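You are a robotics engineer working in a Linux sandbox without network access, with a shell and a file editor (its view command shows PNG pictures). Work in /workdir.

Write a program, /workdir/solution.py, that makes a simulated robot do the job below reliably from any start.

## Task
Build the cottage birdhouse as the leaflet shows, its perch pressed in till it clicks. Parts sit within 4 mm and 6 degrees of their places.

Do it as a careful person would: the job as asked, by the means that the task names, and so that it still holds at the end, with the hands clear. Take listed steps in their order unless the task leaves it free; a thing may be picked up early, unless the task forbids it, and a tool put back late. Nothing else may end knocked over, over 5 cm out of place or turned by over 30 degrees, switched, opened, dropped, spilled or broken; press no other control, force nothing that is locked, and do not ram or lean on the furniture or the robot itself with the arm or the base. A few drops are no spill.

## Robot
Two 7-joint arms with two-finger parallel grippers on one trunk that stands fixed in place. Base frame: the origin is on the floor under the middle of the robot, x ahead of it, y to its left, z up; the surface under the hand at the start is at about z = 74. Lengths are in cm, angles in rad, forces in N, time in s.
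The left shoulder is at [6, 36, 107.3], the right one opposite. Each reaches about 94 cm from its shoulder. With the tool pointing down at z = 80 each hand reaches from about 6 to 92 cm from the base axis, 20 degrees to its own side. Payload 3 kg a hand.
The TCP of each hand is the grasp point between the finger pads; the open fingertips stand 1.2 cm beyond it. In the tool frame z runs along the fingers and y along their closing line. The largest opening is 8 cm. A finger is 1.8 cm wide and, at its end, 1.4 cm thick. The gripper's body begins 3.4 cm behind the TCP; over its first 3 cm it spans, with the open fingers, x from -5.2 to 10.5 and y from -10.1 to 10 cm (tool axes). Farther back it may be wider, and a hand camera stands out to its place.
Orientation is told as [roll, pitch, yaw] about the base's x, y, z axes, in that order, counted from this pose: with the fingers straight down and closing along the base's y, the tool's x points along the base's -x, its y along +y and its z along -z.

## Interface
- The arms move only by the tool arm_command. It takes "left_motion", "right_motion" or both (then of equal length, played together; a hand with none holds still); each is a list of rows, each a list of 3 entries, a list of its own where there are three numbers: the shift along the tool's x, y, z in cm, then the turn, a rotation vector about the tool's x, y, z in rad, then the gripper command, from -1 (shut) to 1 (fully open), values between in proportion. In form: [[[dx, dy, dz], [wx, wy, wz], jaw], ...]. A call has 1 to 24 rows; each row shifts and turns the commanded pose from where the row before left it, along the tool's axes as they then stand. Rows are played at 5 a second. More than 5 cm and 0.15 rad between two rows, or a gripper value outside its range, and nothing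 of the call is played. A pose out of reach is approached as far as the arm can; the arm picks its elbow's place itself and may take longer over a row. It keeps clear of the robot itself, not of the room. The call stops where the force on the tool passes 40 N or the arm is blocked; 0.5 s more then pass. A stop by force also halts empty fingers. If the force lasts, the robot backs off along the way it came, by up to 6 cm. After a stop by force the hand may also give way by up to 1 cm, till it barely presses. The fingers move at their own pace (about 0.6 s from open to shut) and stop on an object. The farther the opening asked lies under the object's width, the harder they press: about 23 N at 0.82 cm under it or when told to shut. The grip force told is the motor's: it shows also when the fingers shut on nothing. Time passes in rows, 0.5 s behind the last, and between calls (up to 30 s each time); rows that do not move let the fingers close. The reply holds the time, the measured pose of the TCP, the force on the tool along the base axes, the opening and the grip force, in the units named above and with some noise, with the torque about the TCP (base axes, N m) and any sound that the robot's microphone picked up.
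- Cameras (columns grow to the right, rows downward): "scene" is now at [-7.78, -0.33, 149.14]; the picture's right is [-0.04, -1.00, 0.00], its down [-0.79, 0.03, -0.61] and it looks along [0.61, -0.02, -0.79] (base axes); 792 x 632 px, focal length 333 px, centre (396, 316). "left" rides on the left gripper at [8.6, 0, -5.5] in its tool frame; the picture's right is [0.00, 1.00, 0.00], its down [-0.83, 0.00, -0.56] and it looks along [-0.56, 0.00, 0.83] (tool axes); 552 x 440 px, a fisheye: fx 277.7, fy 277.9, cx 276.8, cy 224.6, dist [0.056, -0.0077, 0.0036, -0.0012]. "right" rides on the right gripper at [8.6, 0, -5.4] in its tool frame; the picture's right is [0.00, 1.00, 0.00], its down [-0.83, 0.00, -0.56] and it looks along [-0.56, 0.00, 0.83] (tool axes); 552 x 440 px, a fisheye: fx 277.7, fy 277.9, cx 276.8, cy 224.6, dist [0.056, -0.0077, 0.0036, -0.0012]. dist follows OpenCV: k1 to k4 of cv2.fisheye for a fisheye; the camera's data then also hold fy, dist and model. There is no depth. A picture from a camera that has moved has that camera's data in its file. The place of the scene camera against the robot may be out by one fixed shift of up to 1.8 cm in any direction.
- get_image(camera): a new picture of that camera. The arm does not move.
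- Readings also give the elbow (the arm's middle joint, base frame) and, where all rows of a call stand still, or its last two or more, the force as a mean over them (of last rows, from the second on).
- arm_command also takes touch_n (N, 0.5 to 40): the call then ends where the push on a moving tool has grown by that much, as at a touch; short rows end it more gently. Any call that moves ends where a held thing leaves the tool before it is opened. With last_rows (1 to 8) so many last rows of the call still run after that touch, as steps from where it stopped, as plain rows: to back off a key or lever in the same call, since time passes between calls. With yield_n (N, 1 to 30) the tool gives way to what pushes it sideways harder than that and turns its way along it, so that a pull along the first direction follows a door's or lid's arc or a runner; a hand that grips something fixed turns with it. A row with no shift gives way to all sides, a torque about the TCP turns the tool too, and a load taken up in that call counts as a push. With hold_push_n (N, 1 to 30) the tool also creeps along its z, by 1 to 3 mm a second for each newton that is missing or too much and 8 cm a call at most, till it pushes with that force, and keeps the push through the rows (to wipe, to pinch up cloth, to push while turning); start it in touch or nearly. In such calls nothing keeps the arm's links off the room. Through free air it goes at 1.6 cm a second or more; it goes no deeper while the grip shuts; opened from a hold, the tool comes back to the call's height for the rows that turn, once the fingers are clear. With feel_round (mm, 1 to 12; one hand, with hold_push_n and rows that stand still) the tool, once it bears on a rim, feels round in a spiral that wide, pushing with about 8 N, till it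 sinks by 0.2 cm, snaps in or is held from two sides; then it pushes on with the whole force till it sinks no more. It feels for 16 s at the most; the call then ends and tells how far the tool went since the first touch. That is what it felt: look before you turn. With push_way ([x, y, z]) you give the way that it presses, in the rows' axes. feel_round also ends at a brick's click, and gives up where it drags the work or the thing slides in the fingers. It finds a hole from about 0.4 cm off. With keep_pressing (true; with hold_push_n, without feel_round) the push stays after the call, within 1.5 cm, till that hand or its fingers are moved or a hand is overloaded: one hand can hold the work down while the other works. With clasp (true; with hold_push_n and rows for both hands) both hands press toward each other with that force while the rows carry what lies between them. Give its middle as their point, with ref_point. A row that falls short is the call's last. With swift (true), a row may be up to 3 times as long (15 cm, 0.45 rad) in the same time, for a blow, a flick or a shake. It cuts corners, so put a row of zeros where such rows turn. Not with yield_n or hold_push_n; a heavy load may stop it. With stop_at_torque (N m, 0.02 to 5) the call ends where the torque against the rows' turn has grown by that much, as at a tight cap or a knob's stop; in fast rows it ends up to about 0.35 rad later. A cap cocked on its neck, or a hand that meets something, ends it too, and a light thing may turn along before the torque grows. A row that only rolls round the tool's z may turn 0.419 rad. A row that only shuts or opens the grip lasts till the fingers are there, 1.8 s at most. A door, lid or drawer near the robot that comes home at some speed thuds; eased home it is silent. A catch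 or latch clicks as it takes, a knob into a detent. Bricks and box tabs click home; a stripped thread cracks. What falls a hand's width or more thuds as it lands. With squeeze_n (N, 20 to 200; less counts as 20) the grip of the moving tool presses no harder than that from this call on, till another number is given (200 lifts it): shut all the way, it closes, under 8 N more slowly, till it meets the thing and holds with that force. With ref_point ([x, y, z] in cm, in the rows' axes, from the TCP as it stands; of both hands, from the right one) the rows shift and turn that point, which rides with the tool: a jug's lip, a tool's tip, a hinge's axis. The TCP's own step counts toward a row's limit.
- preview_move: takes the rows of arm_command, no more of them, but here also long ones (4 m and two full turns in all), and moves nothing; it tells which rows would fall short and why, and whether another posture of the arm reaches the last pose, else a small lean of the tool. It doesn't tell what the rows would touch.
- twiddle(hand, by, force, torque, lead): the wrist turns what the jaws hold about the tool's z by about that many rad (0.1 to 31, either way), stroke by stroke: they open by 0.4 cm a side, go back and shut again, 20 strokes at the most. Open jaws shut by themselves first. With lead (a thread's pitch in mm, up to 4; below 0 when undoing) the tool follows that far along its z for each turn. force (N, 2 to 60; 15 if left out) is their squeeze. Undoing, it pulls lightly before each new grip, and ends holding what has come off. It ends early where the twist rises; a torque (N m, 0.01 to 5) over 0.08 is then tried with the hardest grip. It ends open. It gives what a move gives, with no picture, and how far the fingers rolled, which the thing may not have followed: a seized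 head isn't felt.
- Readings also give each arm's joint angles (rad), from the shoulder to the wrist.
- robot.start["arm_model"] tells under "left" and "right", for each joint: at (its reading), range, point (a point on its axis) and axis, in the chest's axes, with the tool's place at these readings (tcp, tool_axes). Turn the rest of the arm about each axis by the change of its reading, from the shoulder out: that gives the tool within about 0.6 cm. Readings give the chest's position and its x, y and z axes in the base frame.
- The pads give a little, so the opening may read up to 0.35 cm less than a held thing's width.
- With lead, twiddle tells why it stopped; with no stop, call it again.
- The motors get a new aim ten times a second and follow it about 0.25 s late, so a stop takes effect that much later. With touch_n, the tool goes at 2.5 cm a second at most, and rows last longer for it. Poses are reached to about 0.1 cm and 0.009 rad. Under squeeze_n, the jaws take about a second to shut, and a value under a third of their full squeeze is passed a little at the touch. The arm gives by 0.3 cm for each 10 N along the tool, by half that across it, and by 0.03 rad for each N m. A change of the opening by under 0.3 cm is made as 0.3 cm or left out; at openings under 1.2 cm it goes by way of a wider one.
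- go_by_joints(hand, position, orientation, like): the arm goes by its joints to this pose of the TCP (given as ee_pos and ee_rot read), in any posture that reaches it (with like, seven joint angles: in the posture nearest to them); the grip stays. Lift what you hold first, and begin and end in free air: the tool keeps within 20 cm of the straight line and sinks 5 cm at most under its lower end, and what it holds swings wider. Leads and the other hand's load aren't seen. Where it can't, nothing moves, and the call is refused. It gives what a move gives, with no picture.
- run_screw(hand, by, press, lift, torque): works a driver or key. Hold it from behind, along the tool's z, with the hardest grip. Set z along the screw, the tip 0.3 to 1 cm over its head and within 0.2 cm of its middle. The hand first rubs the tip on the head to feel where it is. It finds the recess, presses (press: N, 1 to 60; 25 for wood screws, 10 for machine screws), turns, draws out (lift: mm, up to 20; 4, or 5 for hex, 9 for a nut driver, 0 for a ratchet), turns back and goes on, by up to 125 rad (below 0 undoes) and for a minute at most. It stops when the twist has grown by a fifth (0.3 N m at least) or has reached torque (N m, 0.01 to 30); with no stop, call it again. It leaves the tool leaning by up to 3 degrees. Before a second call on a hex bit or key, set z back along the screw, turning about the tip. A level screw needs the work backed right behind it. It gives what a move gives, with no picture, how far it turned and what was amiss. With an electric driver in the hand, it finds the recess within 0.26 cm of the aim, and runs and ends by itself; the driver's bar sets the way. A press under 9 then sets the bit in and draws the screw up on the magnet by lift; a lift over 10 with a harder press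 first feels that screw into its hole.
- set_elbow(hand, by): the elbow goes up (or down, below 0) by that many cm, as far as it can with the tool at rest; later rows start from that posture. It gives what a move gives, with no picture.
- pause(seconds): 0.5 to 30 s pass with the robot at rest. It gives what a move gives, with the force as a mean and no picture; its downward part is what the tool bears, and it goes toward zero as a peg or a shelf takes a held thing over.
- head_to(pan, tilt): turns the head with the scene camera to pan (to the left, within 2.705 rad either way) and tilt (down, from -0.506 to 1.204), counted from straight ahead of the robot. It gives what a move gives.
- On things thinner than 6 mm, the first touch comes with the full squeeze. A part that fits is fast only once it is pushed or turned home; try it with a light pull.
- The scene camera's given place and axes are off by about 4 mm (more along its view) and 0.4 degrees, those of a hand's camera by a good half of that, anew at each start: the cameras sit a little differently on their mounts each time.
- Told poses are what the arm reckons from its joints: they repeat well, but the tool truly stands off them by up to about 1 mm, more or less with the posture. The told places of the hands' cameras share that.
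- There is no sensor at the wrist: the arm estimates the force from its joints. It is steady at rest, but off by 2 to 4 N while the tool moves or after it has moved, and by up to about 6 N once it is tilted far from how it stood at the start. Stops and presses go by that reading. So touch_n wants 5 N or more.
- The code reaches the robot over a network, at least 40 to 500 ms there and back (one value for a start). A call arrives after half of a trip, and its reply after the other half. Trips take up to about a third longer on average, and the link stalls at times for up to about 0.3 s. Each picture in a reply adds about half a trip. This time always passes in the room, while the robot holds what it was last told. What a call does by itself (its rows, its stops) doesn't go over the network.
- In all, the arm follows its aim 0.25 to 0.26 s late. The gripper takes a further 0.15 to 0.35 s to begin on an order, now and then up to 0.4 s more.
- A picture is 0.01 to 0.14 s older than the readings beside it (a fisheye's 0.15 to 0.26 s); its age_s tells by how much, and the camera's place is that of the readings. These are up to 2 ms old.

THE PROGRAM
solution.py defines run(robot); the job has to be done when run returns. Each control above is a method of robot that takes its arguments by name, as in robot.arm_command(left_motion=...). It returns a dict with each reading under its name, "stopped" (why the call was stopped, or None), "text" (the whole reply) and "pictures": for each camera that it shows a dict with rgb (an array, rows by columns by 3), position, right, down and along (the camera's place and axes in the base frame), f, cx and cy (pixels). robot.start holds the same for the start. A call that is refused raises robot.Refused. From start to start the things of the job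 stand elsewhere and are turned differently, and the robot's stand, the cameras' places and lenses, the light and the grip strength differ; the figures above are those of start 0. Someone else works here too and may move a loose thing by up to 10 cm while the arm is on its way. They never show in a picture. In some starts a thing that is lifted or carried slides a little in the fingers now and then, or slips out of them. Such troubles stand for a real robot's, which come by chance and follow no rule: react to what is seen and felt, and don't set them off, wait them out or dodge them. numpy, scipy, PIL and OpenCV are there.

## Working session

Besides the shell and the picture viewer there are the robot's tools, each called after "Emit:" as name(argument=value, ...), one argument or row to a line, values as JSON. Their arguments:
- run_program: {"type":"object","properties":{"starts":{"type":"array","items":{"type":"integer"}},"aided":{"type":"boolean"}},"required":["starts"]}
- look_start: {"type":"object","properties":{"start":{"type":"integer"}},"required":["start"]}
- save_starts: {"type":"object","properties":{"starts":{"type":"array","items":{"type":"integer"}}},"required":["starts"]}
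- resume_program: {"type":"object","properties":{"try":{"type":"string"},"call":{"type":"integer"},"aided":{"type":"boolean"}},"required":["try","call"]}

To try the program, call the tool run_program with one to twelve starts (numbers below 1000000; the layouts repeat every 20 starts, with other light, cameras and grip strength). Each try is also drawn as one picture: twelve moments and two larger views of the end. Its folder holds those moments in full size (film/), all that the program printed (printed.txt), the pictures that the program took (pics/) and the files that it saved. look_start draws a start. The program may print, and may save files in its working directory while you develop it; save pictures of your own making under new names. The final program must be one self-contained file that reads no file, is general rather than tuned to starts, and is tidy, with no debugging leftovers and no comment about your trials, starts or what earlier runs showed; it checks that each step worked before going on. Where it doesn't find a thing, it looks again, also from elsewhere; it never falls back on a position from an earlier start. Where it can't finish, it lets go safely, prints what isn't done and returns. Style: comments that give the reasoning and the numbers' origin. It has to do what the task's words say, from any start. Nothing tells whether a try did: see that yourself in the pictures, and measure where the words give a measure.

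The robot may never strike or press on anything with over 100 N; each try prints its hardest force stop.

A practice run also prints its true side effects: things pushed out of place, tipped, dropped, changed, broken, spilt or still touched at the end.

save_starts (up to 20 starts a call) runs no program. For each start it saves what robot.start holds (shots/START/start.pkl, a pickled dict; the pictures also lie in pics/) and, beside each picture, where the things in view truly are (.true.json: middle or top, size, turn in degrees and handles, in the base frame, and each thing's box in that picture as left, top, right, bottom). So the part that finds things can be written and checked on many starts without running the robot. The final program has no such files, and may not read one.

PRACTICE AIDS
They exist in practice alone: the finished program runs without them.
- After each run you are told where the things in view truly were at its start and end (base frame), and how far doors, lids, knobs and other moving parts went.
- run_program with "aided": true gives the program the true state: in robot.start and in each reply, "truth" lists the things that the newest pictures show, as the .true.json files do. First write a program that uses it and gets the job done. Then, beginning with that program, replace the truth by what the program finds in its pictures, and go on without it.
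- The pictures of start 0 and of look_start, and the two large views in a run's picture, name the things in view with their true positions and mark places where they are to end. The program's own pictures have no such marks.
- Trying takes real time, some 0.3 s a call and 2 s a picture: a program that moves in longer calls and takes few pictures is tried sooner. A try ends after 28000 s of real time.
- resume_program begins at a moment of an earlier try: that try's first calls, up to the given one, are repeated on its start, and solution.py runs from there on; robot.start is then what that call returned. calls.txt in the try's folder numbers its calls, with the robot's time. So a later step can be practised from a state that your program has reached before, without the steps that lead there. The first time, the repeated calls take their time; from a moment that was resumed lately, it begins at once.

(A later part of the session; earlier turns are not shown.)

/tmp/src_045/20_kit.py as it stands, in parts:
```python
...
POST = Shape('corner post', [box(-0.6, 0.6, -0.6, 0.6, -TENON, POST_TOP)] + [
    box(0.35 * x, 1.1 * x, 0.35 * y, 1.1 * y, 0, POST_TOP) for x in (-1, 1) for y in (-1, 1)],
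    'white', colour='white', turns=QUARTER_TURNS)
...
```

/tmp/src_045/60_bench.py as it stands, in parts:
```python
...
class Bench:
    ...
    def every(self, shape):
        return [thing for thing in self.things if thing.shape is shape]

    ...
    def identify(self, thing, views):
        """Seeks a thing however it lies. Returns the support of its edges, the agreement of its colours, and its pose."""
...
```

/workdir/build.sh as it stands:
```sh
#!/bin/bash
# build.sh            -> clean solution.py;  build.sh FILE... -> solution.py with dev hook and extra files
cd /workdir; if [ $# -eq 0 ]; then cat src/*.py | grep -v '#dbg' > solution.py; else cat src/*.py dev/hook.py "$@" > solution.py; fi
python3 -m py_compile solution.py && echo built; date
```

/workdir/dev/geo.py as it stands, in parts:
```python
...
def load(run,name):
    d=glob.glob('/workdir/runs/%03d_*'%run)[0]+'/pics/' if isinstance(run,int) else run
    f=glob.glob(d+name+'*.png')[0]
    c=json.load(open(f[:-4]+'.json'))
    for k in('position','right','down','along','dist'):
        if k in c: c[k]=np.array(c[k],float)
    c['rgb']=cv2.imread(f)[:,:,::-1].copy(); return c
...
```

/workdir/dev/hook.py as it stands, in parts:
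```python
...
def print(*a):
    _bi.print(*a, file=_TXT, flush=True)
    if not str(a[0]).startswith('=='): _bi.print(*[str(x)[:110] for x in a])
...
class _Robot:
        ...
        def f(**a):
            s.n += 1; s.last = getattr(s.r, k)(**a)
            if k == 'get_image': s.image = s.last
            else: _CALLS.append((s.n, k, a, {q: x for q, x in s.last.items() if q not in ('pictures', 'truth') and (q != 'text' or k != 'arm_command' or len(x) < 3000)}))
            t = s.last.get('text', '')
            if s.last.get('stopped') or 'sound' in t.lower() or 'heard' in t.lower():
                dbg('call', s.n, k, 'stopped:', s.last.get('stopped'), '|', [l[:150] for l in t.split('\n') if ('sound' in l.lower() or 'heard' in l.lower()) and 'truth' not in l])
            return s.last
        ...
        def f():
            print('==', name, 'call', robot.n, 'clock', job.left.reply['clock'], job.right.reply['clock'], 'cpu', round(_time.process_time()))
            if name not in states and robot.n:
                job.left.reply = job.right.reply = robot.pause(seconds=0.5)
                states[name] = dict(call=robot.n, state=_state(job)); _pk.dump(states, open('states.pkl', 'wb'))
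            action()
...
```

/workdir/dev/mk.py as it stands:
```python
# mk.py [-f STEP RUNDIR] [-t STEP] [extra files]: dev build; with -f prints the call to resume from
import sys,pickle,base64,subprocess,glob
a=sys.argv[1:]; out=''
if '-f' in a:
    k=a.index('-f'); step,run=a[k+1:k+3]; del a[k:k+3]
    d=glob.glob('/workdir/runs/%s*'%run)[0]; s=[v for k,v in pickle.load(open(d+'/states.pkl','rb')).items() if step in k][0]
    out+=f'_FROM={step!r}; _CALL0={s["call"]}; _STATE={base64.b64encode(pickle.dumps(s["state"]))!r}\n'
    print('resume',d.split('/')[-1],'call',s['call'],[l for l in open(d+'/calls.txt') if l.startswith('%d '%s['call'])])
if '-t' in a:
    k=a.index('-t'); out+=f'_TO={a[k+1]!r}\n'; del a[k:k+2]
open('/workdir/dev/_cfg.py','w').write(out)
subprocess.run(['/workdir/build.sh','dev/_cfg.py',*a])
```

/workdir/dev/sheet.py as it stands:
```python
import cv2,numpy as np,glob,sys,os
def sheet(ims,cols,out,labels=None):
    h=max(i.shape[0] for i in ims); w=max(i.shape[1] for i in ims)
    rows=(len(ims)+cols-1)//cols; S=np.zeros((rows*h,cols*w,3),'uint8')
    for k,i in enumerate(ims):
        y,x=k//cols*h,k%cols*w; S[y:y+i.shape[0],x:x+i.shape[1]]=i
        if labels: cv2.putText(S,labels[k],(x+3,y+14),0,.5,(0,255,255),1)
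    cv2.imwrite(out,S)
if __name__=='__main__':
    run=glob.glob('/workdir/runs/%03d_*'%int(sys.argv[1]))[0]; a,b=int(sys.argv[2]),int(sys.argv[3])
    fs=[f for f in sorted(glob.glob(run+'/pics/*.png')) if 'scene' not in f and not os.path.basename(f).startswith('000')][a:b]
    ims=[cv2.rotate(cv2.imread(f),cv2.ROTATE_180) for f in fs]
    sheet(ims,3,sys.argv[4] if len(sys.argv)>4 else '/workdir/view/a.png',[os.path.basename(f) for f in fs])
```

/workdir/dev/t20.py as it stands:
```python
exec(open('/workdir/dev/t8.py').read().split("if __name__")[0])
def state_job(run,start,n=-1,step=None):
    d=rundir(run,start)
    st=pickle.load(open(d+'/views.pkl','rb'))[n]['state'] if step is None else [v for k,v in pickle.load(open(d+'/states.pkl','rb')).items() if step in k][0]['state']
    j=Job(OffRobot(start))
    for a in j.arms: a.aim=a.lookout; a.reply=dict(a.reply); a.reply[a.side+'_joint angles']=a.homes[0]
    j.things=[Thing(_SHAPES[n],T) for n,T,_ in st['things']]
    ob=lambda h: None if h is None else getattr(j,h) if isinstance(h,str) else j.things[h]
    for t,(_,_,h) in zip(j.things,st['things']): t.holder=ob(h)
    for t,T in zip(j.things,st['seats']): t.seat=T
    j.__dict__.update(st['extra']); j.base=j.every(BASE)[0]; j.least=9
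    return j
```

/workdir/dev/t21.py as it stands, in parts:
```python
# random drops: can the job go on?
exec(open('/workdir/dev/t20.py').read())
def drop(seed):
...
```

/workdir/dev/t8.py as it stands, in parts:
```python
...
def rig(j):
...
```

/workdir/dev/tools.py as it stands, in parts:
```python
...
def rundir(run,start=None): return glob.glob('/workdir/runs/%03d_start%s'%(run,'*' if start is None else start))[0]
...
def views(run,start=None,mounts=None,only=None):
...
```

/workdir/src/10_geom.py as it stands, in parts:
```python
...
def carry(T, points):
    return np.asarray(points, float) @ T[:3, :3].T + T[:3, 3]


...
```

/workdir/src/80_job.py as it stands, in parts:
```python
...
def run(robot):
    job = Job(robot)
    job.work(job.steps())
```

```bash
cd /workdir; python3 dev/mk.py -f 'post 2' 045_start382 -t 'post 2'
```

```text
built
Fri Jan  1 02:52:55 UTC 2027
resume 045_start382 call 192 ['192 423.1 s pause\n']
```

Emit:
resume_program(
  try="045_start382",
  call=192,
  aided=true,
)

```text
start 382: the program ran to its end; ended at 512 s after 48 calls; force stops 0; side effects: none; picture: runs/047_start382/film.png
truly, at the start (base frame, cm): birdhouse base middle [51.2, -5.5, 75.1], turned 86.0 degrees; nest plug middle [44.4, -58.4, 75.5], turned -88.0 degrees; seed cake middle [51.8, -24.3, 75.5], turned 169.0 degrees; corner post middle [47.0, 32.8, 80.8], turned -69.0 degrees; corner post middle [52.4, 34.9, 80.8], turned -69.0 degrees; corner post middle [57.8, 36.9, 80.8], turned -69.0 degrees; corner post middle [63.2, 39.0, 80.8], turned -69.0 degrees; window wall middle [27.2, 18.2, 80.3], turned -98.0 degrees; window wall middle [33.1, 17.3, 80.3], turned -98.0 degrees; entrance wall middle [38.6, 16.5, 82.9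], turned -98.0 degrees; gable wall middle [44.7, 15.6, 82.9], turned -98.0 degrees; picket fence middle [30.0, -36.6, 77.4], turned -55.0 degrees; picket fence middle [34.3, -33.6, 77.4], turned -55.0 degrees; birdhouse roof middle [59.3, -37.7, 79.0], turned -171.0 degrees; carved finch middle [36.6, -52.6, 74.9], turned 40.0 degrees; perch middle [28.7, -9.5, 74.6], turned -71.0 degrees
truly, at the end (base frame, cm): birdhouse base middle [53.1, -2.9, 75.1], turned -90.0 degrees; nest plug middle [55.6, -3.0, 76.3], turned -18.0 degrees; seed cake middle [45.4, -2.9, 76.3], turned 147.0 degrees; corner post middle [47.0, 32.8, 80.8], turned -69.0 degrees; corner post middle [52.4, 34.8, 80.8], turned -69.0 degrees; corner post middle [60.6, 2.6, 80.8], turned -179.0 degrees; corner post middle [60.5, -8.4, 80.8], turned -180.0 degrees; window wall middle [27.2, 18.2, 80.3], turned -98.0 degrees; window wall middle [33.1, 17.3, 80.3], turned -98.0 degrees; entrance wall middle [38.6, 16.5, 82.9], turned -98.0 degrees; gable wall middle [44.7, 15.6, 82.9], turned -98.0 degrees; picket fence middle [30.0, -36.6, 77.4], turned -55.0 degrees; picket fence middle [34.3, -33.6, 77.4], turned -55.0 degrees; birdhouse roof middle [59.3, -37.7, 79.0], turned -171.0 degrees; carved finch middle [36.6, -52.6, 74.9], turned 40.0 degrees; perch middle [28.7, -9.5, 74.6], turned -71.0 degrees
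Not done: the click of the perch
```

```bash
cd /workdir; grep -v " fit " runs/047_start382/log.txt | cut -c1-150; python3 dev/mk.py -f 'finch' 045_start372
```

```text
== corner post 2 call 192 clock 423.1 423.1 cpu 1
   . plan corner post left 0.9 0 [57.912 36.874 85.186] 21 -90
   . locate 0 corner post 0.96 0.86 [2.48 2.48] True
   . width corner post 2.19 [-0.3 -0.7  0.3] 44.1
   . line_up [ 0.066 -0.08  -0.053] [-0.003 -0.    -0.007]
   . call 215 arm_command stopped: stopped in row 8 (left hand): the force on the tool changed by as much as was asked; the commanded pose now lies on
   . left 1.4 [-0.9  1.  -0.4]
   . line_up [-0.03   0.015  0.07 ] [-0.004 -0.002 -0.007]
   . call 220 arm_command stopped: stopped in row 7 (left hand): the force on the tool changed by as much as was asked; the commanded pose now lies on
   . left 1.29 [-0.6  1.  -0.4]
   . line_up [ 0.049 -0.1    0.039] [-0.004 -0.003 -0.007]
   . call 225 arm_command stopped: stopped in row 8 (left hand): the force on the tool changed by as much as was asked; the commanded pose now lies on
   . left 1.28 [ 0.1  0.3 -0.2]
   . line_up [-0.036  0.195  0.03 ] [-0.004 -0.003 -0.007]
   . line_up [ 0.03  -0.023 -0.069] [-0.003 -0.003 -0.007]
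   . call 233 arm_command stopped: stopped in row 18 (left hand): the force on the tool changed by as much as was asked; the commanded pose now lies o
   . left 0.1 [ 0.5  0.4 -0.5]
   . rel [0.003 0.128 0.05 ]
   . locate 7 corner post 0.99 0.92 [2.53] True
== corner post 3 call 237 clock 503.1 424.4 cpu 5
Not done: the click of the perch
built
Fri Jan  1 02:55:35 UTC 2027
resume 045_start372 call 545 ['545 1066.5 s pause\n']
```

Emit:
resume_program(
  try="045_start372",
  call=545,
  aided=true,
)

```text
start 372: the program ran to its end; ended at 1662 s after 347 calls; force stops 0; side effects: bh front on the floor; bh bird on the floor; picture: runs/048_start372/film.png
truly, at the start (base frame, cm): birdhouse base middle [58.9, 6.2, 75.1], turned 107.0 degrees; nest plug middle [64.3, -36.6, 75.5], turned 147.0 degrees; seed cake middle [40.3, -36.7, 75.5], turned 92.0 degrees; corner post middle [49.4, 48.0, 80.8], turned -101.0 degrees; corner post middle [55.1, 46.9, 80.8], turned -101.0 degrees; corner post middle [60.8, 45.8, 80.8], turned -101.0 degrees; corner post middle [66.5, 44.8, 80.8], turned -101.0 degrees; window wall middle [49.4, 29.3, 80.3], turned -83.0 degrees; window wall middle [55.4, 30.0, 80.3], turned -83.0 degrees; entrance wall middle [60.9, 30.6, 82.9], turned -83.0 degrees; gable wall middle [67.0, 31.3, 82.9], turned -83.0 degrees; picket fence middle [49.5, -28.0, 77.4], turned -78.0 degrees; picket fence middle [54.6, -26.9, 77.4], turned -78.0 degrees; birdhouse roof middle [80.4, -22.2, 79.0], turned -158.0 degrees; carved finch middle [56.3, -12.3, 74.9], turned -118.0 degrees; perch middle [47.5, -12.4, 74.6], turned -101.0 degrees
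truly, at the end (base frame, cm): birdhouse base middle [53.0, 2.9, 75.1], turned -90.0 degrees; nest plug middle [55.4, 2.9, 76.3], turned -172.0 degrees; seed cake middle [45.3, 2.9, 76.3], turned 168.0 degrees; corner post middle [50.0, 8.1, 80.9], turned 180.0 degrees; corner post middle [50.2, -2.5, 80.9], turned 180.0 degrees; corner post middle [60.8, -2.5, 80.9], turned -90.0 degrees; window wall middle [55.5, -2.3, 87.6], turned -152.0 degrees; entrance wall middle [37.9, 9.4, 0.7], turned 113.0 degrees; gable wall middle [61.0, 3.0, 84.3], turned -91.0 degrees; picket fence middle [40.3, -2.6, 75.5], turned -87.0 degrees; picket fence middle [40.7, 8.7, 75.6], turned 87.0 degrees; birdhouse roof middle [55.9, 3.4, 90.1], turned 88.0 degrees; carved finch middle [5.4, -37.3, 0.9], turned -140.0 degrees; perch middle [47.9, 6.4, 76.8], turned -148.0 degrees; post rack middle [57.9, 46.4, 75.1], turned -101.0 degrees; trim rack middle [52.8, -30.7, 75.0], turned -78.0 degrees
finch: the base is not where it should be
finch: the base is not where it should be
finch: the finch has slipped out of the fingers
finch: the finch is not to be found
finch: the finch is not to be found
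finch: the finch is not to be found
finch: the finch is not to be found
Not done: finch, turn of the finch
```

```bash
cd /workdir; grep -v " fit \|line_up\|as much as" runs/048_start372/log.txt | cut -c1-150; sed -n 224,232p runs/045_start382/calls.txt; cat > /tmp/c1.py <<'EOF'
exec(open('/workdir/dev/t20.py').read())
import base64,subprocess
vs=views(45,382); j=state_job(45,382,-1); rig(j)
p=[t for t in j.every(POST) if t.holder is None][0]
s,c,T=j.identify(p,vs[34:38]); print(s,c,carry(T,POST.middle))
st=vs[-1].log['state']; k=j.things.index(p); st['things'][k]=(p.name,T,None)
for d,a in zip(st['arms'],j.arms): d['aim']=a.lookout; d['jaw']=1.0
open('/workdir/dev/_cfg.py','w').write(f"_FROM='post 2'; _TO='post 2'; _CALL0=229; _STATE={base64.b64encode(pickle.dumps(st))!r}\n")
subprocess.run(['/workdir/build.sh','dev/_cfg.py'])
EOF
python3 /tmp/c1.py
```

```text
== finch call 545 clock 1047.6 1047.6 cpu 1
   . drag finch right [ 56.241 -11.996  77.395] [ 54.494 -11.023  77.395] 105 -0.91
   . sink -0.3151216542295572 [-3.5  0.9  1.5]
   . dragged [ 56.23 -11.99  77.25] [-5.   0.6  5.6]
   . dragged [ 54.56 -11.06  77.28] [-1.4  0.5  4.8]
   . seek finch [0, 1, 2, 3] 0.88 0.9 (array([ 56.1, -12.1,  74.9]), array([ 0.,  1., -0.]), True)
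   . plan finch right 10.8 3 [ 56.14  -12.533  75.593] 61 -90
   . locate 4 finch 0.79 0.94 [2.65 2.05 1.97 2.07 2.68 2.06 2.   2.08] True
   . width finch 4.82 [-2.4  0.2 -0.3] 30.9
   . locate 5 finch 0.68 0.95 [2.48 1.91 1.88 2.1  2.58 1.97 1.96 1.96] True
   . plan finch right 6.0 0 [ 67.225 -29.32   75.588] 11 150
   . locate 6 finch 0.78 0.96 [2.7  1.88 1.91 2.13 2.71 1.87 1.89 2.13] True
   . width finch 4.73 [-0.7 -0.5  1.3] 31.0
finch: the base is not where it should be
   . seek base [8, 9, 10, 11] 0.89 0.49 (array([53. ,  3. , 75.1]), array([ 0., -0.,  1.]), True)
== finch call 644 clock 1259.2 1228.1 cpu 21
   . left 1.27 [-2.8  0.   0.9]
   . slid [0.61 0.61 0.59] [ 0.21  0.04 -0.2 ] [ 0.01 -0.    0.03]
finch: the base is not where it should be
   . call 672 arm_command stopped: stopped in row 17 (right hand): the held thing left the tool; the commanded pose is now the measured one | ['heard:
finch: the finch has slipped out of the fingers
   . call 673 arm_command stopped: None | ['heard: thud, thud']
   . seek base [17, 18, 19, 20] 0.85 0.48 (array([53. ,  2.9, 75.1]), array([0., 0., 1.]), True)
   . seek finch [21, 22, 23, 24] 0.55 0.0 (array([ 66.8, -28.6,  75.3]), array([-0.06,  1.  , -0.04]), False)
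   . seek finch ['', 25, 26] 0.46 0.0 (array([ 66.8, -29.5,  74.9]), array([-0., -1., -0.]), True)
   . seek finch [27] 0.52 0.0 (array([56.3,  3.6, 96.5]), array([ 0.03, -0.01,  1.  ]), False)
   . seek finch [28] 0.49 0.0 (array([ 67.1, -29.2,  74.9]), array([ 0., -1., -0.]), True)
   . seek finch [29] 0.44 0.0 (array([ 67.1, -29.8,  74.9]), array([-0., -1.,  0.]), True)
   . seek finch [30] 0.66 0.0 (array([ 67.1, -28.6,  74.9]), array([-0.,  1.,  0.]), True)
finch: the finch is not to be found
   . seek finch [31, 32, 33, 34] 0.57 0.0 (array([ 65.7, -28.9,  74.8]), array([ 0.14, -0.98, -0.14]), False)
   . seek finch ['', 35, 36] 0.4 0.0 (array([ 66.7, -29.3,  74.9]), array([-0., -1., -0.]), True)
   . seek finch [37] 0.58 0.0 (array([55.8,  2.8, 96.5]), array([-0.09,  0.11,  0.99]), False)
   . seek finch [38] 0.54 0.0 (array([ 65.6, -29. ,  74.9]), array([ 0., -1., -0.]), True)
   . seek finch [39] 0.56 0.0 (array([55.7,  3. , 97.1]), array([-0.06, -0.02, -1.  ]), False)
   . seek finch [40] 0.48 0.0 (array([ 65.8, -29. ,  74.9]), array([ 0., -1., -0.]), True)
finch: the finch is not to be found
   . seek finch [41, 42, 43, 44] 0.6 0.0 (array([ 67.2, -29.5,  74.5]), array([-0.01, -0.99, -0.1 ]), False)
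   . seek finch ['', 45, 46] 0.42 0.0 (array([ 65.8, -28.8,  74.9]), array([-0., -1., -0.]), True)
   . seek finch [47] 0.6 0.0 (array([56.2,  3.6, 96.6]), array([ 0.02, -0.05,  1.  ]), False)
   . seek finch [48] 0.49 0.0 (array([ 65.5, -28.6,  74.9]), array([ 0., -1., -0.]), True)
   . seek finch [49] 0.57 0.0 (array([56. ,  3.7, 97.1]), array([ 0.06,  0.01, -1.  ]), False)
   . seek finch [50] 0.9 0.0 (array([ 67.1, -28.8,  74.9]), array([-0.,  1.,  0.]), True)
finch: the finch is not to be found
   . seek finch [51, 52, 53, 54] 0.46 0.0 (array([ 66.1, -29.8,  74.9]), array([0., 1., 0.]), True)
   . seek finch ['', 55, 56] 0.46 0.0 (array([ 66.8, -29.3,  74.9]), array([-0., -1.,  0.]), True)
   . seek finch [57] 0.53 0.0 (array([55.8,  2.7, 96.5]), array([-0.06,  0.1 ,  0.99]), False)
   . seek finch [58] 0.6 0.0 (array([ 67.2, -29.5,  74.9]), array([ 0., -1.,  0.]), True)
   . seek finch [59] 0.55 0.0 (array([56.1,  3.8, 97.1]), array([ 0.07,  0.03, -1.  ]), False)
   . seek finch [60] 0.59 0.0 (array([ 66.7, -29.9,  74.9]), array([-0., -1., -0.]), True)
finch: the finch is not to be found
Not done: finch, turn of the finch
224 490.6 s pause
225 490.9 s get_image
226 499.7 s arm_command
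227 504.7 s arm_command
228 505.1 s get_image
229 505.7 s get_image
230 506.2 s get_image
231 506.9 s get_image
232 507.4 s get_image
built
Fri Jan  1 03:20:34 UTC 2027
0.82424442652685 0.6337630599718869 [64.888  6.523 75.119]
```

View /workdir/runs/048_start372/film.png

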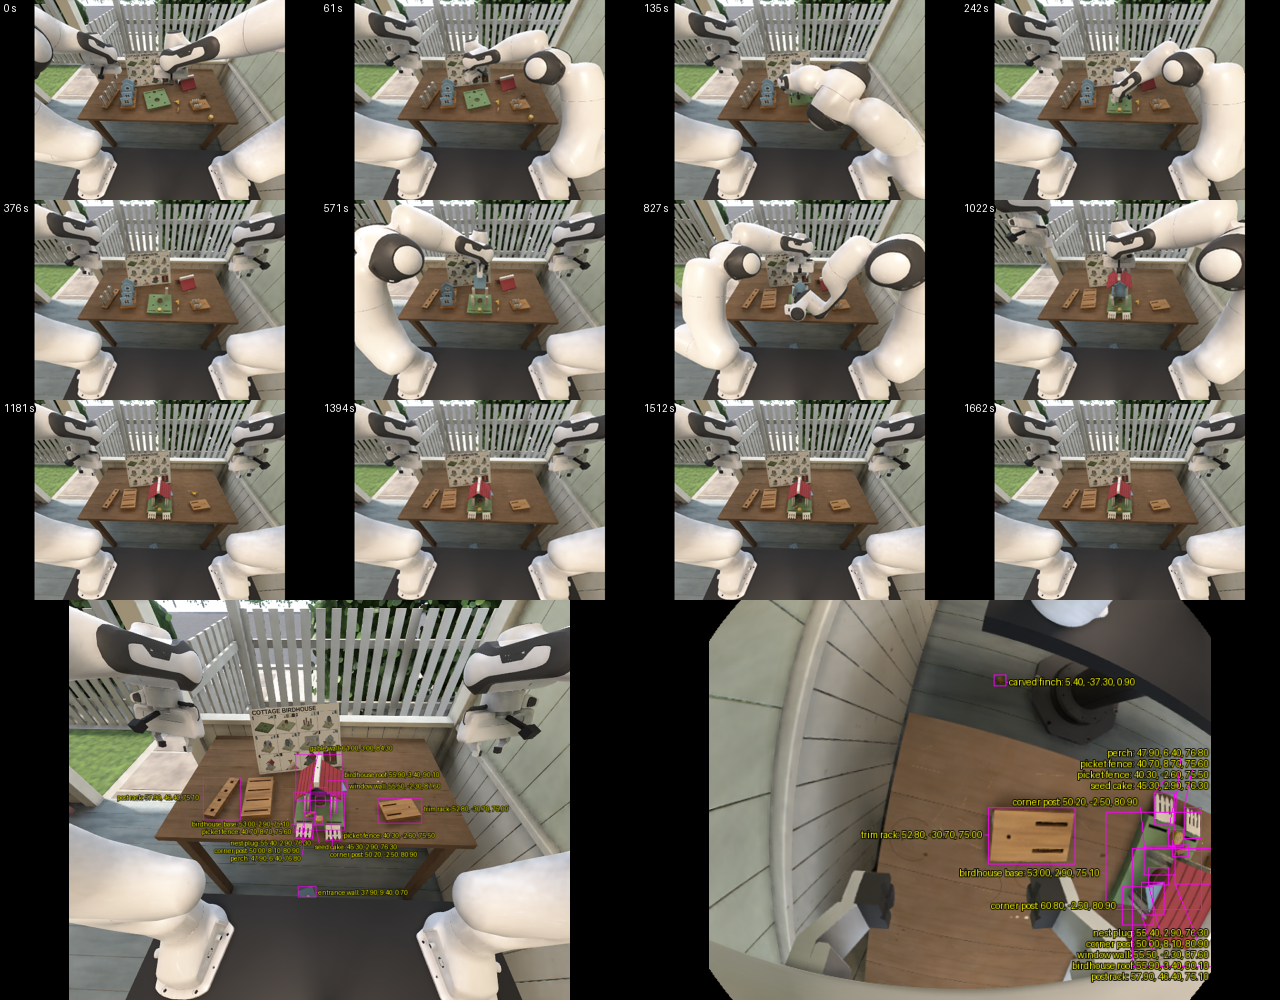

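```bash
cd /workdir; sed -n 1,60p runs/048_start372/log.txt | cut -c1-230 | grep -v "seek finch"; cat > /tmp/a9.py <<'EOF'
exec(open('/workdir/dev/tools.py').read())
C=pickle.load(open(rundir(48)+'/calls.pkl','rb'))
for c in C:
    if 640<=c[0]<=676:
        a=c[2]; m=a.get('right_motion'); r=c[3]
        print(c[0],c[1][:4],r['clock'],{k:v for k,v in a.items() if 'motion' not in k and k in('touch_n','hand')},'L' if 'left_motion' in a else '',m and len(m),r['right_ee_pos'],r['right_ee_rot'],r['right_force'],r['right_grip_width'],(r['stopped'] or '')[:40])
EOF
python3 /tmp/a9.py
```

```text
== finch call 545 clock 1047.6 1047.6 cpu 1
   . drag finch right [ 56.241 -11.996  77.395] [ 54.494 -11.023  77.395] 105 -0.91
   . call 555 arm_command stopped: stopped in row 11 (right hand): the force on the tool changed by as much as was asked; the commanded pose now lies on the row's line, as far along as the tool got | []
   . sink -0.3151216542295572 [-3.5  0.9  1.5]
   . dragged [ 56.23 -11.99  77.25] [-5.   0.6  5.6]
   . dragged [ 54.56 -11.06  77.28] [-1.4  0.5  4.8]
   . plan finch right 10.8 3 [ 56.14  -12.533  75.593] 61 -90
   . locate 4 finch 0.79 0.94 [2.65 2.05 1.97 2.07 2.68 2.06 2.   2.08] True
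   . width finch 4.82 [-2.4  0.2 -0.3] 30.9
   . locate 5 finch 0.68 0.95 [2.48 1.91 1.88 2.1  2.58 1.97 1.96 1.96] True
   . plan finch right 6.0 0 [ 67.225 -29.32   75.588] 11 150
   . locate 6 finch 0.78 0.96 [2.7  1.88 1.91 2.13 2.71 1.87 1.89 2.13] True
   . width finch 4.73 [-0.7 -0.5  1.3] 31.0
   . fit 7 | base 0.00 -0.29 0.58 -0.00 r 0 0 20
   . fit 7 | base 0.00 0.08 0.47 0.00 r 0 0 -2
   . fit 7 | base 0.00 -0.28 -0.38 -0.01 r 0 0 19
   . fit 7 | base 0.00 -0.53 0.55 0.01 r 0 0 22
   . fit 7 | base 0.00 0.14 0.61 -0.00 r 0 0 -42
   . fit 7 | base 0.00 -0.14 -0.39 -0.00 r 0 0 21
   . fit 7 | base 0.00 -0.74 0.53 0.02 r 0 0 23
   . fit 7 | base 0.00 -0.17 0.44 0.01 r 0 0 -52
   . fit 7 | base 0.00 -0.31 -0.37 -0.00 r 0 0 20
   . fit 7 | base 0.00 -1.47 0.58 0.01 r 0 -1 20
   . fit 7 | base 0.00 -0.48 0.25 0.01 r 0 0 -29
   . fit 7 | base 0.00 0.14 -0.35 -0.00 r 0 0 21
   . fit 7 | base 0.00 0.33 0.53 0.01 r 0 0 23
   . fit 7 | base 0.00 0.21 0.20 -0.00 r 0 0 -15
   . fit 7 | base 0.00 0.48 -0.38 -0.02 r 0 0 20
   . fit 7 | base 0.00 0.24 0.52 0.01 r 0 0 22
   . fit 7 | base 0.00 -0.45 0.39 0.00 r 0 0 33
   . fit 7 | base 0.00 0.67 -0.37 -0.02 r 0 0 20
   . fit 7 | finch 0.69 -0.04 0.00 -0.01 r -2 0 1 | base 0.00 -0.02 0.02 -0.01 r 0 0 0 | roof 0.42 -0.00 -0.00 -0.01 r 0 0 0
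finch: the base is not where it should be
   . seek base [8, 9, 10, 11] 0.89 0.49 (array([53. ,  3. , 75.1]), array([ 0., -0.,  1.]), True)
== finch call 644 clock 1259.2 1228.1 cpu 21
   . fit 12 | base 0.00 0.07 0.52 -0.01 r 0 0 22
   . fit 12 | base 0.00 0.39 0.11 -0.00 r 0 0 14
   . fit 12 | base 0.00 0.06 -0.44 -0.02 r 0 0 21
   . fit 12 | base 0.00 -0.26 0.51 0.00 r 0 0 23
   . fit 12 | base 0.00 0.41 0.59 -0.00 r 0 0 -43
   . fit 12 | base 0.00 0.06 -0.42 -0.02 r 0 0 21
   . fit 12 | base 0.00 -0.71 0.53 -0.00 r 0 0 21
   . fit 12 | base 0.00 -0.19 0.58 0.01 r 0 0 -70
   . fit 12 | base 0.00 -0.71 -0.43 -0.02 r 0 0 20
   . fit 12 | base 0.00 -0.83 0.49 0.02 r 0 0 23
   . fit 12 | base 0.00 -0.49 0.29 0.01 r 0 0 -62
   . fit 12 | base 0.00 -0.28 -0.43 -0.00 r 0 0 22
   . fit 12 | base 0.00 0.44 0.50 -0.00 r 0 0 23
   . fit 12 | base 0.00 -0.15 0.29 0.00 r 0 0 60
   . fit 12 | base 0.00 0.84 -0.44 -0.02 r 0 0 22
   . fit 12 | base 0.00 0.23 0.47 -0.00 r 0 0 23
   . fit 12 | base 0.00 -0.13 0.34 0.00 r 0 0 54
   . fit 12 | base 0.00 0.90 -0.38 -0.03 r 0 0 18
   . fit 12 | finch 0.66 -0.05 0.03 -0.03 r -9 0 4 | base 0.00 -0.01 0.01 -0.01 r 0 0 0 | roof 0.49 -0.00 -0.00 -0.01 r 0 0 0
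   . fit 13 | base 0.00 -0.08 -0.13 -0.01 r 0 0 72
   . fit 13 | base 0.00 -0.09 0.82 -0.00 r 0 -1 74
   . fit 13 | base 0.00 -0.16 -0.46 -0.01 r 0 0 0
   . fit 13 | base 0.00 0.26 -0.10 -0.01 r 0 0 82
   . fit 13 | base 0.00 0.22 0.67 -0.01 r 0 0 3
641 arm_ 1254.5 {} L None [47.01, -46.0, 109.99] [-0.002, 0.386, 0.265] [-0.9, -0.6, -0.4] 4.71 
642 arm_ 1258.1 {} L None [47.01, -46.01, 109.98] [-0.002, 0.386, 0.265] [0.0, -1.3, 0.4] 4.71 
643 paus 1259.2 {}  None [47.01, -46.0, 109.99] [-0.002, 0.386, 0.265] [0.1, -1.1, 0.4] 4.71 
645 arm_ 1264.7 {} L None [47.01, -46.0, 109.99] [-0.002, 0.386, 0.265] [0.4, -1.1, 0.5] 4.71 
646 arm_ 1269.5 {} L None [47.01, -46.0, 109.99] [-0.002, 0.386, 0.265] [-0.6, -1.1, -0.8] 4.71 
647 arm_ 1273.5 {}  17 [51.67, -21.53, 109.99] [-0.003, -0.199, 1.438] [-1.7, 0.5, 0.5] 4.71 
648 arm_ 1277.5 {}  17 [56.32, 3.0, 110.01] [-0.002, -0.784, 2.62] [-2.4, -0.3, 1.3] 4.71 
649 arm_ 1281.2 {'touch_n': 12}  5 [56.32, 2.94, 102.2] [-0.002, -0.784, 2.62] [-3.7, -0.5, 1.0] 4.7 
650 paus 1282.3 {}  None [56.31, 2.94, 102.22] [-0.002, -0.784, 2.62] [-3.7, -0.4, 1.0] 4.7 
652 arm_ 1286.4 {'touch_n': 10}  6 [56.4, 3.53, 99.31] [0.017, -0.787, 2.608] [-3.6, -0.7, 2.0] 4.7 
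653 arm_ 1287.3 {}  2 [56.39, 3.52, 99.33] [-0.018, -0.782, 2.65] [-4.0, -0.9, 1.9] 4.7 
654 paus 1288.4 {}  None [56.39, 3.53, 99.31] [-0.018, -0.782, 2.65] [-4.0, -0.9, 1.8] 4.7 
656 arm_ 1292.1 {'touch_n': 10}  6 [56.3, 3.7, 99.29] [0.011, -0.782, 2.691] [-2.8, -1.1, 0.6] 4.7 
657 arm_ 1293.1 {}  2 [56.3, 3.7, 99.32] [-0.025, -0.784, 2.74] [-1.9, -1.1, -0.1] 4.7 
658 paus 1294.2 {}  None [56.29, 3.71, 99.31] [-0.025, -0.784, 2.74] [-2.0, -1.1, 0.0] 4.7 
660 arm_ 1298.0 {'touch_n': 10}  6 [56.19, 3.6, 99.31] [0.014, -0.782, 2.67] [-2.2, -0.8, 0.7] 4.7 
661 arm_ 1299.0 {}  2 [56.19, 3.6, 99.32] [-0.014, -0.782, 2.709] [-2.3, -0.8, -0.4] 4.7 
662 paus 1300.1 {}  None [56.19, 3.61, 99.31] [-0.012, -0.782, 2.707] [-2.4, -0.8, -0.4] 4.7 
664 arm_ 1303.1 {}  2 [56.25, 3.73, 99.3] [-0.012, -0.782, 2.707] [-2.9, -0.5, -0.2] 4.7 
665 arm_ 1305.5 {'touch_n': 7}  21 [56.27, 3.73, 98.87] [-0.012, -0.782, 2.707] [-2.8, 0.0, 0.9] 4.7 stopped in row 9 (right hand): the force
666 arm_ 1306.5 {}  2 [56.23, 3.67, 99.41] [-0.012, -0.782, 2.707] [-3.1, -0.8, 0.8] 4.7 
667 paus 1307.5 {}  None [56.22, 3.67, 99.39] [-0.012, -0.782, 2.707] [-3.1, -0.6, 1.0] 4.7 
669 arm_ 1312.9 {'touch_n': 10}  9 [56.23, 3.65, 105.36] [-0.012, -0.782, 2.707] [-2.1, -0.3, -0.5] 4.7 
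671 arm_ 1314.6 {}  5 [56.24, 3.67, 110.04] [-0.012, -0.782, 2.707] [-3.4, -0.2, 0.8] 4.7 
672 arm_ 1318.3 {}  18 [51.73, -20.72, 110.04] [-0.008, -0.215, 1.513] [-2.8, 0.2, -0.8] 0.78 stopped in row 17 (right hand): the held
673 arm_ 1320.1 {}  4 [51.75, -20.67, 110.02] [-0.007, -0.215, 1.513] [-2.8, 0.0, -1.3] 5.71 
675 arm_ 1321.9 {}  5 [51.81, -20.74, 115.96] [-0.008, -0.213, 1.513] [-1.4, 0.1, -1.0] 5.71 
676 arm_ 1326.6 {}  20 [52.85, 3.32, 115.97] [0.003, 0.437, -0.002] [-1.5, -0.3, -0.2] 5.71 
```

```bash
cd /workdir; ls runs/048_start372/pics | grep scene.png | head -3; ls runs/045_start372/pics | grep scene.png | tail -2; python3 - <<'EOF'
import cv2,glob,numpy as np
a=sorted(glob.glob('/workdir/runs/048_start372/pics/*scene.png')); b=sorted(glob.glob('/workdir/runs/045_start372/pics/*scene.png'),key=lambda f:int(f.split('/')[-1].split('_')[0]))
ims=[cv2.resize(cv2.imread(f)[170:400,300:520],None,fx=3,fy=3,interpolation=cv2.INTER_CUBIC) for f in (b[-1],a[0])]
cv2.imwrite('/workdir/view/a.png',np.hstack(ims))
EOF
```

```text
605_scene.png
637_scene.png
661_scene.png
607_scene.png
608_scene.png
```

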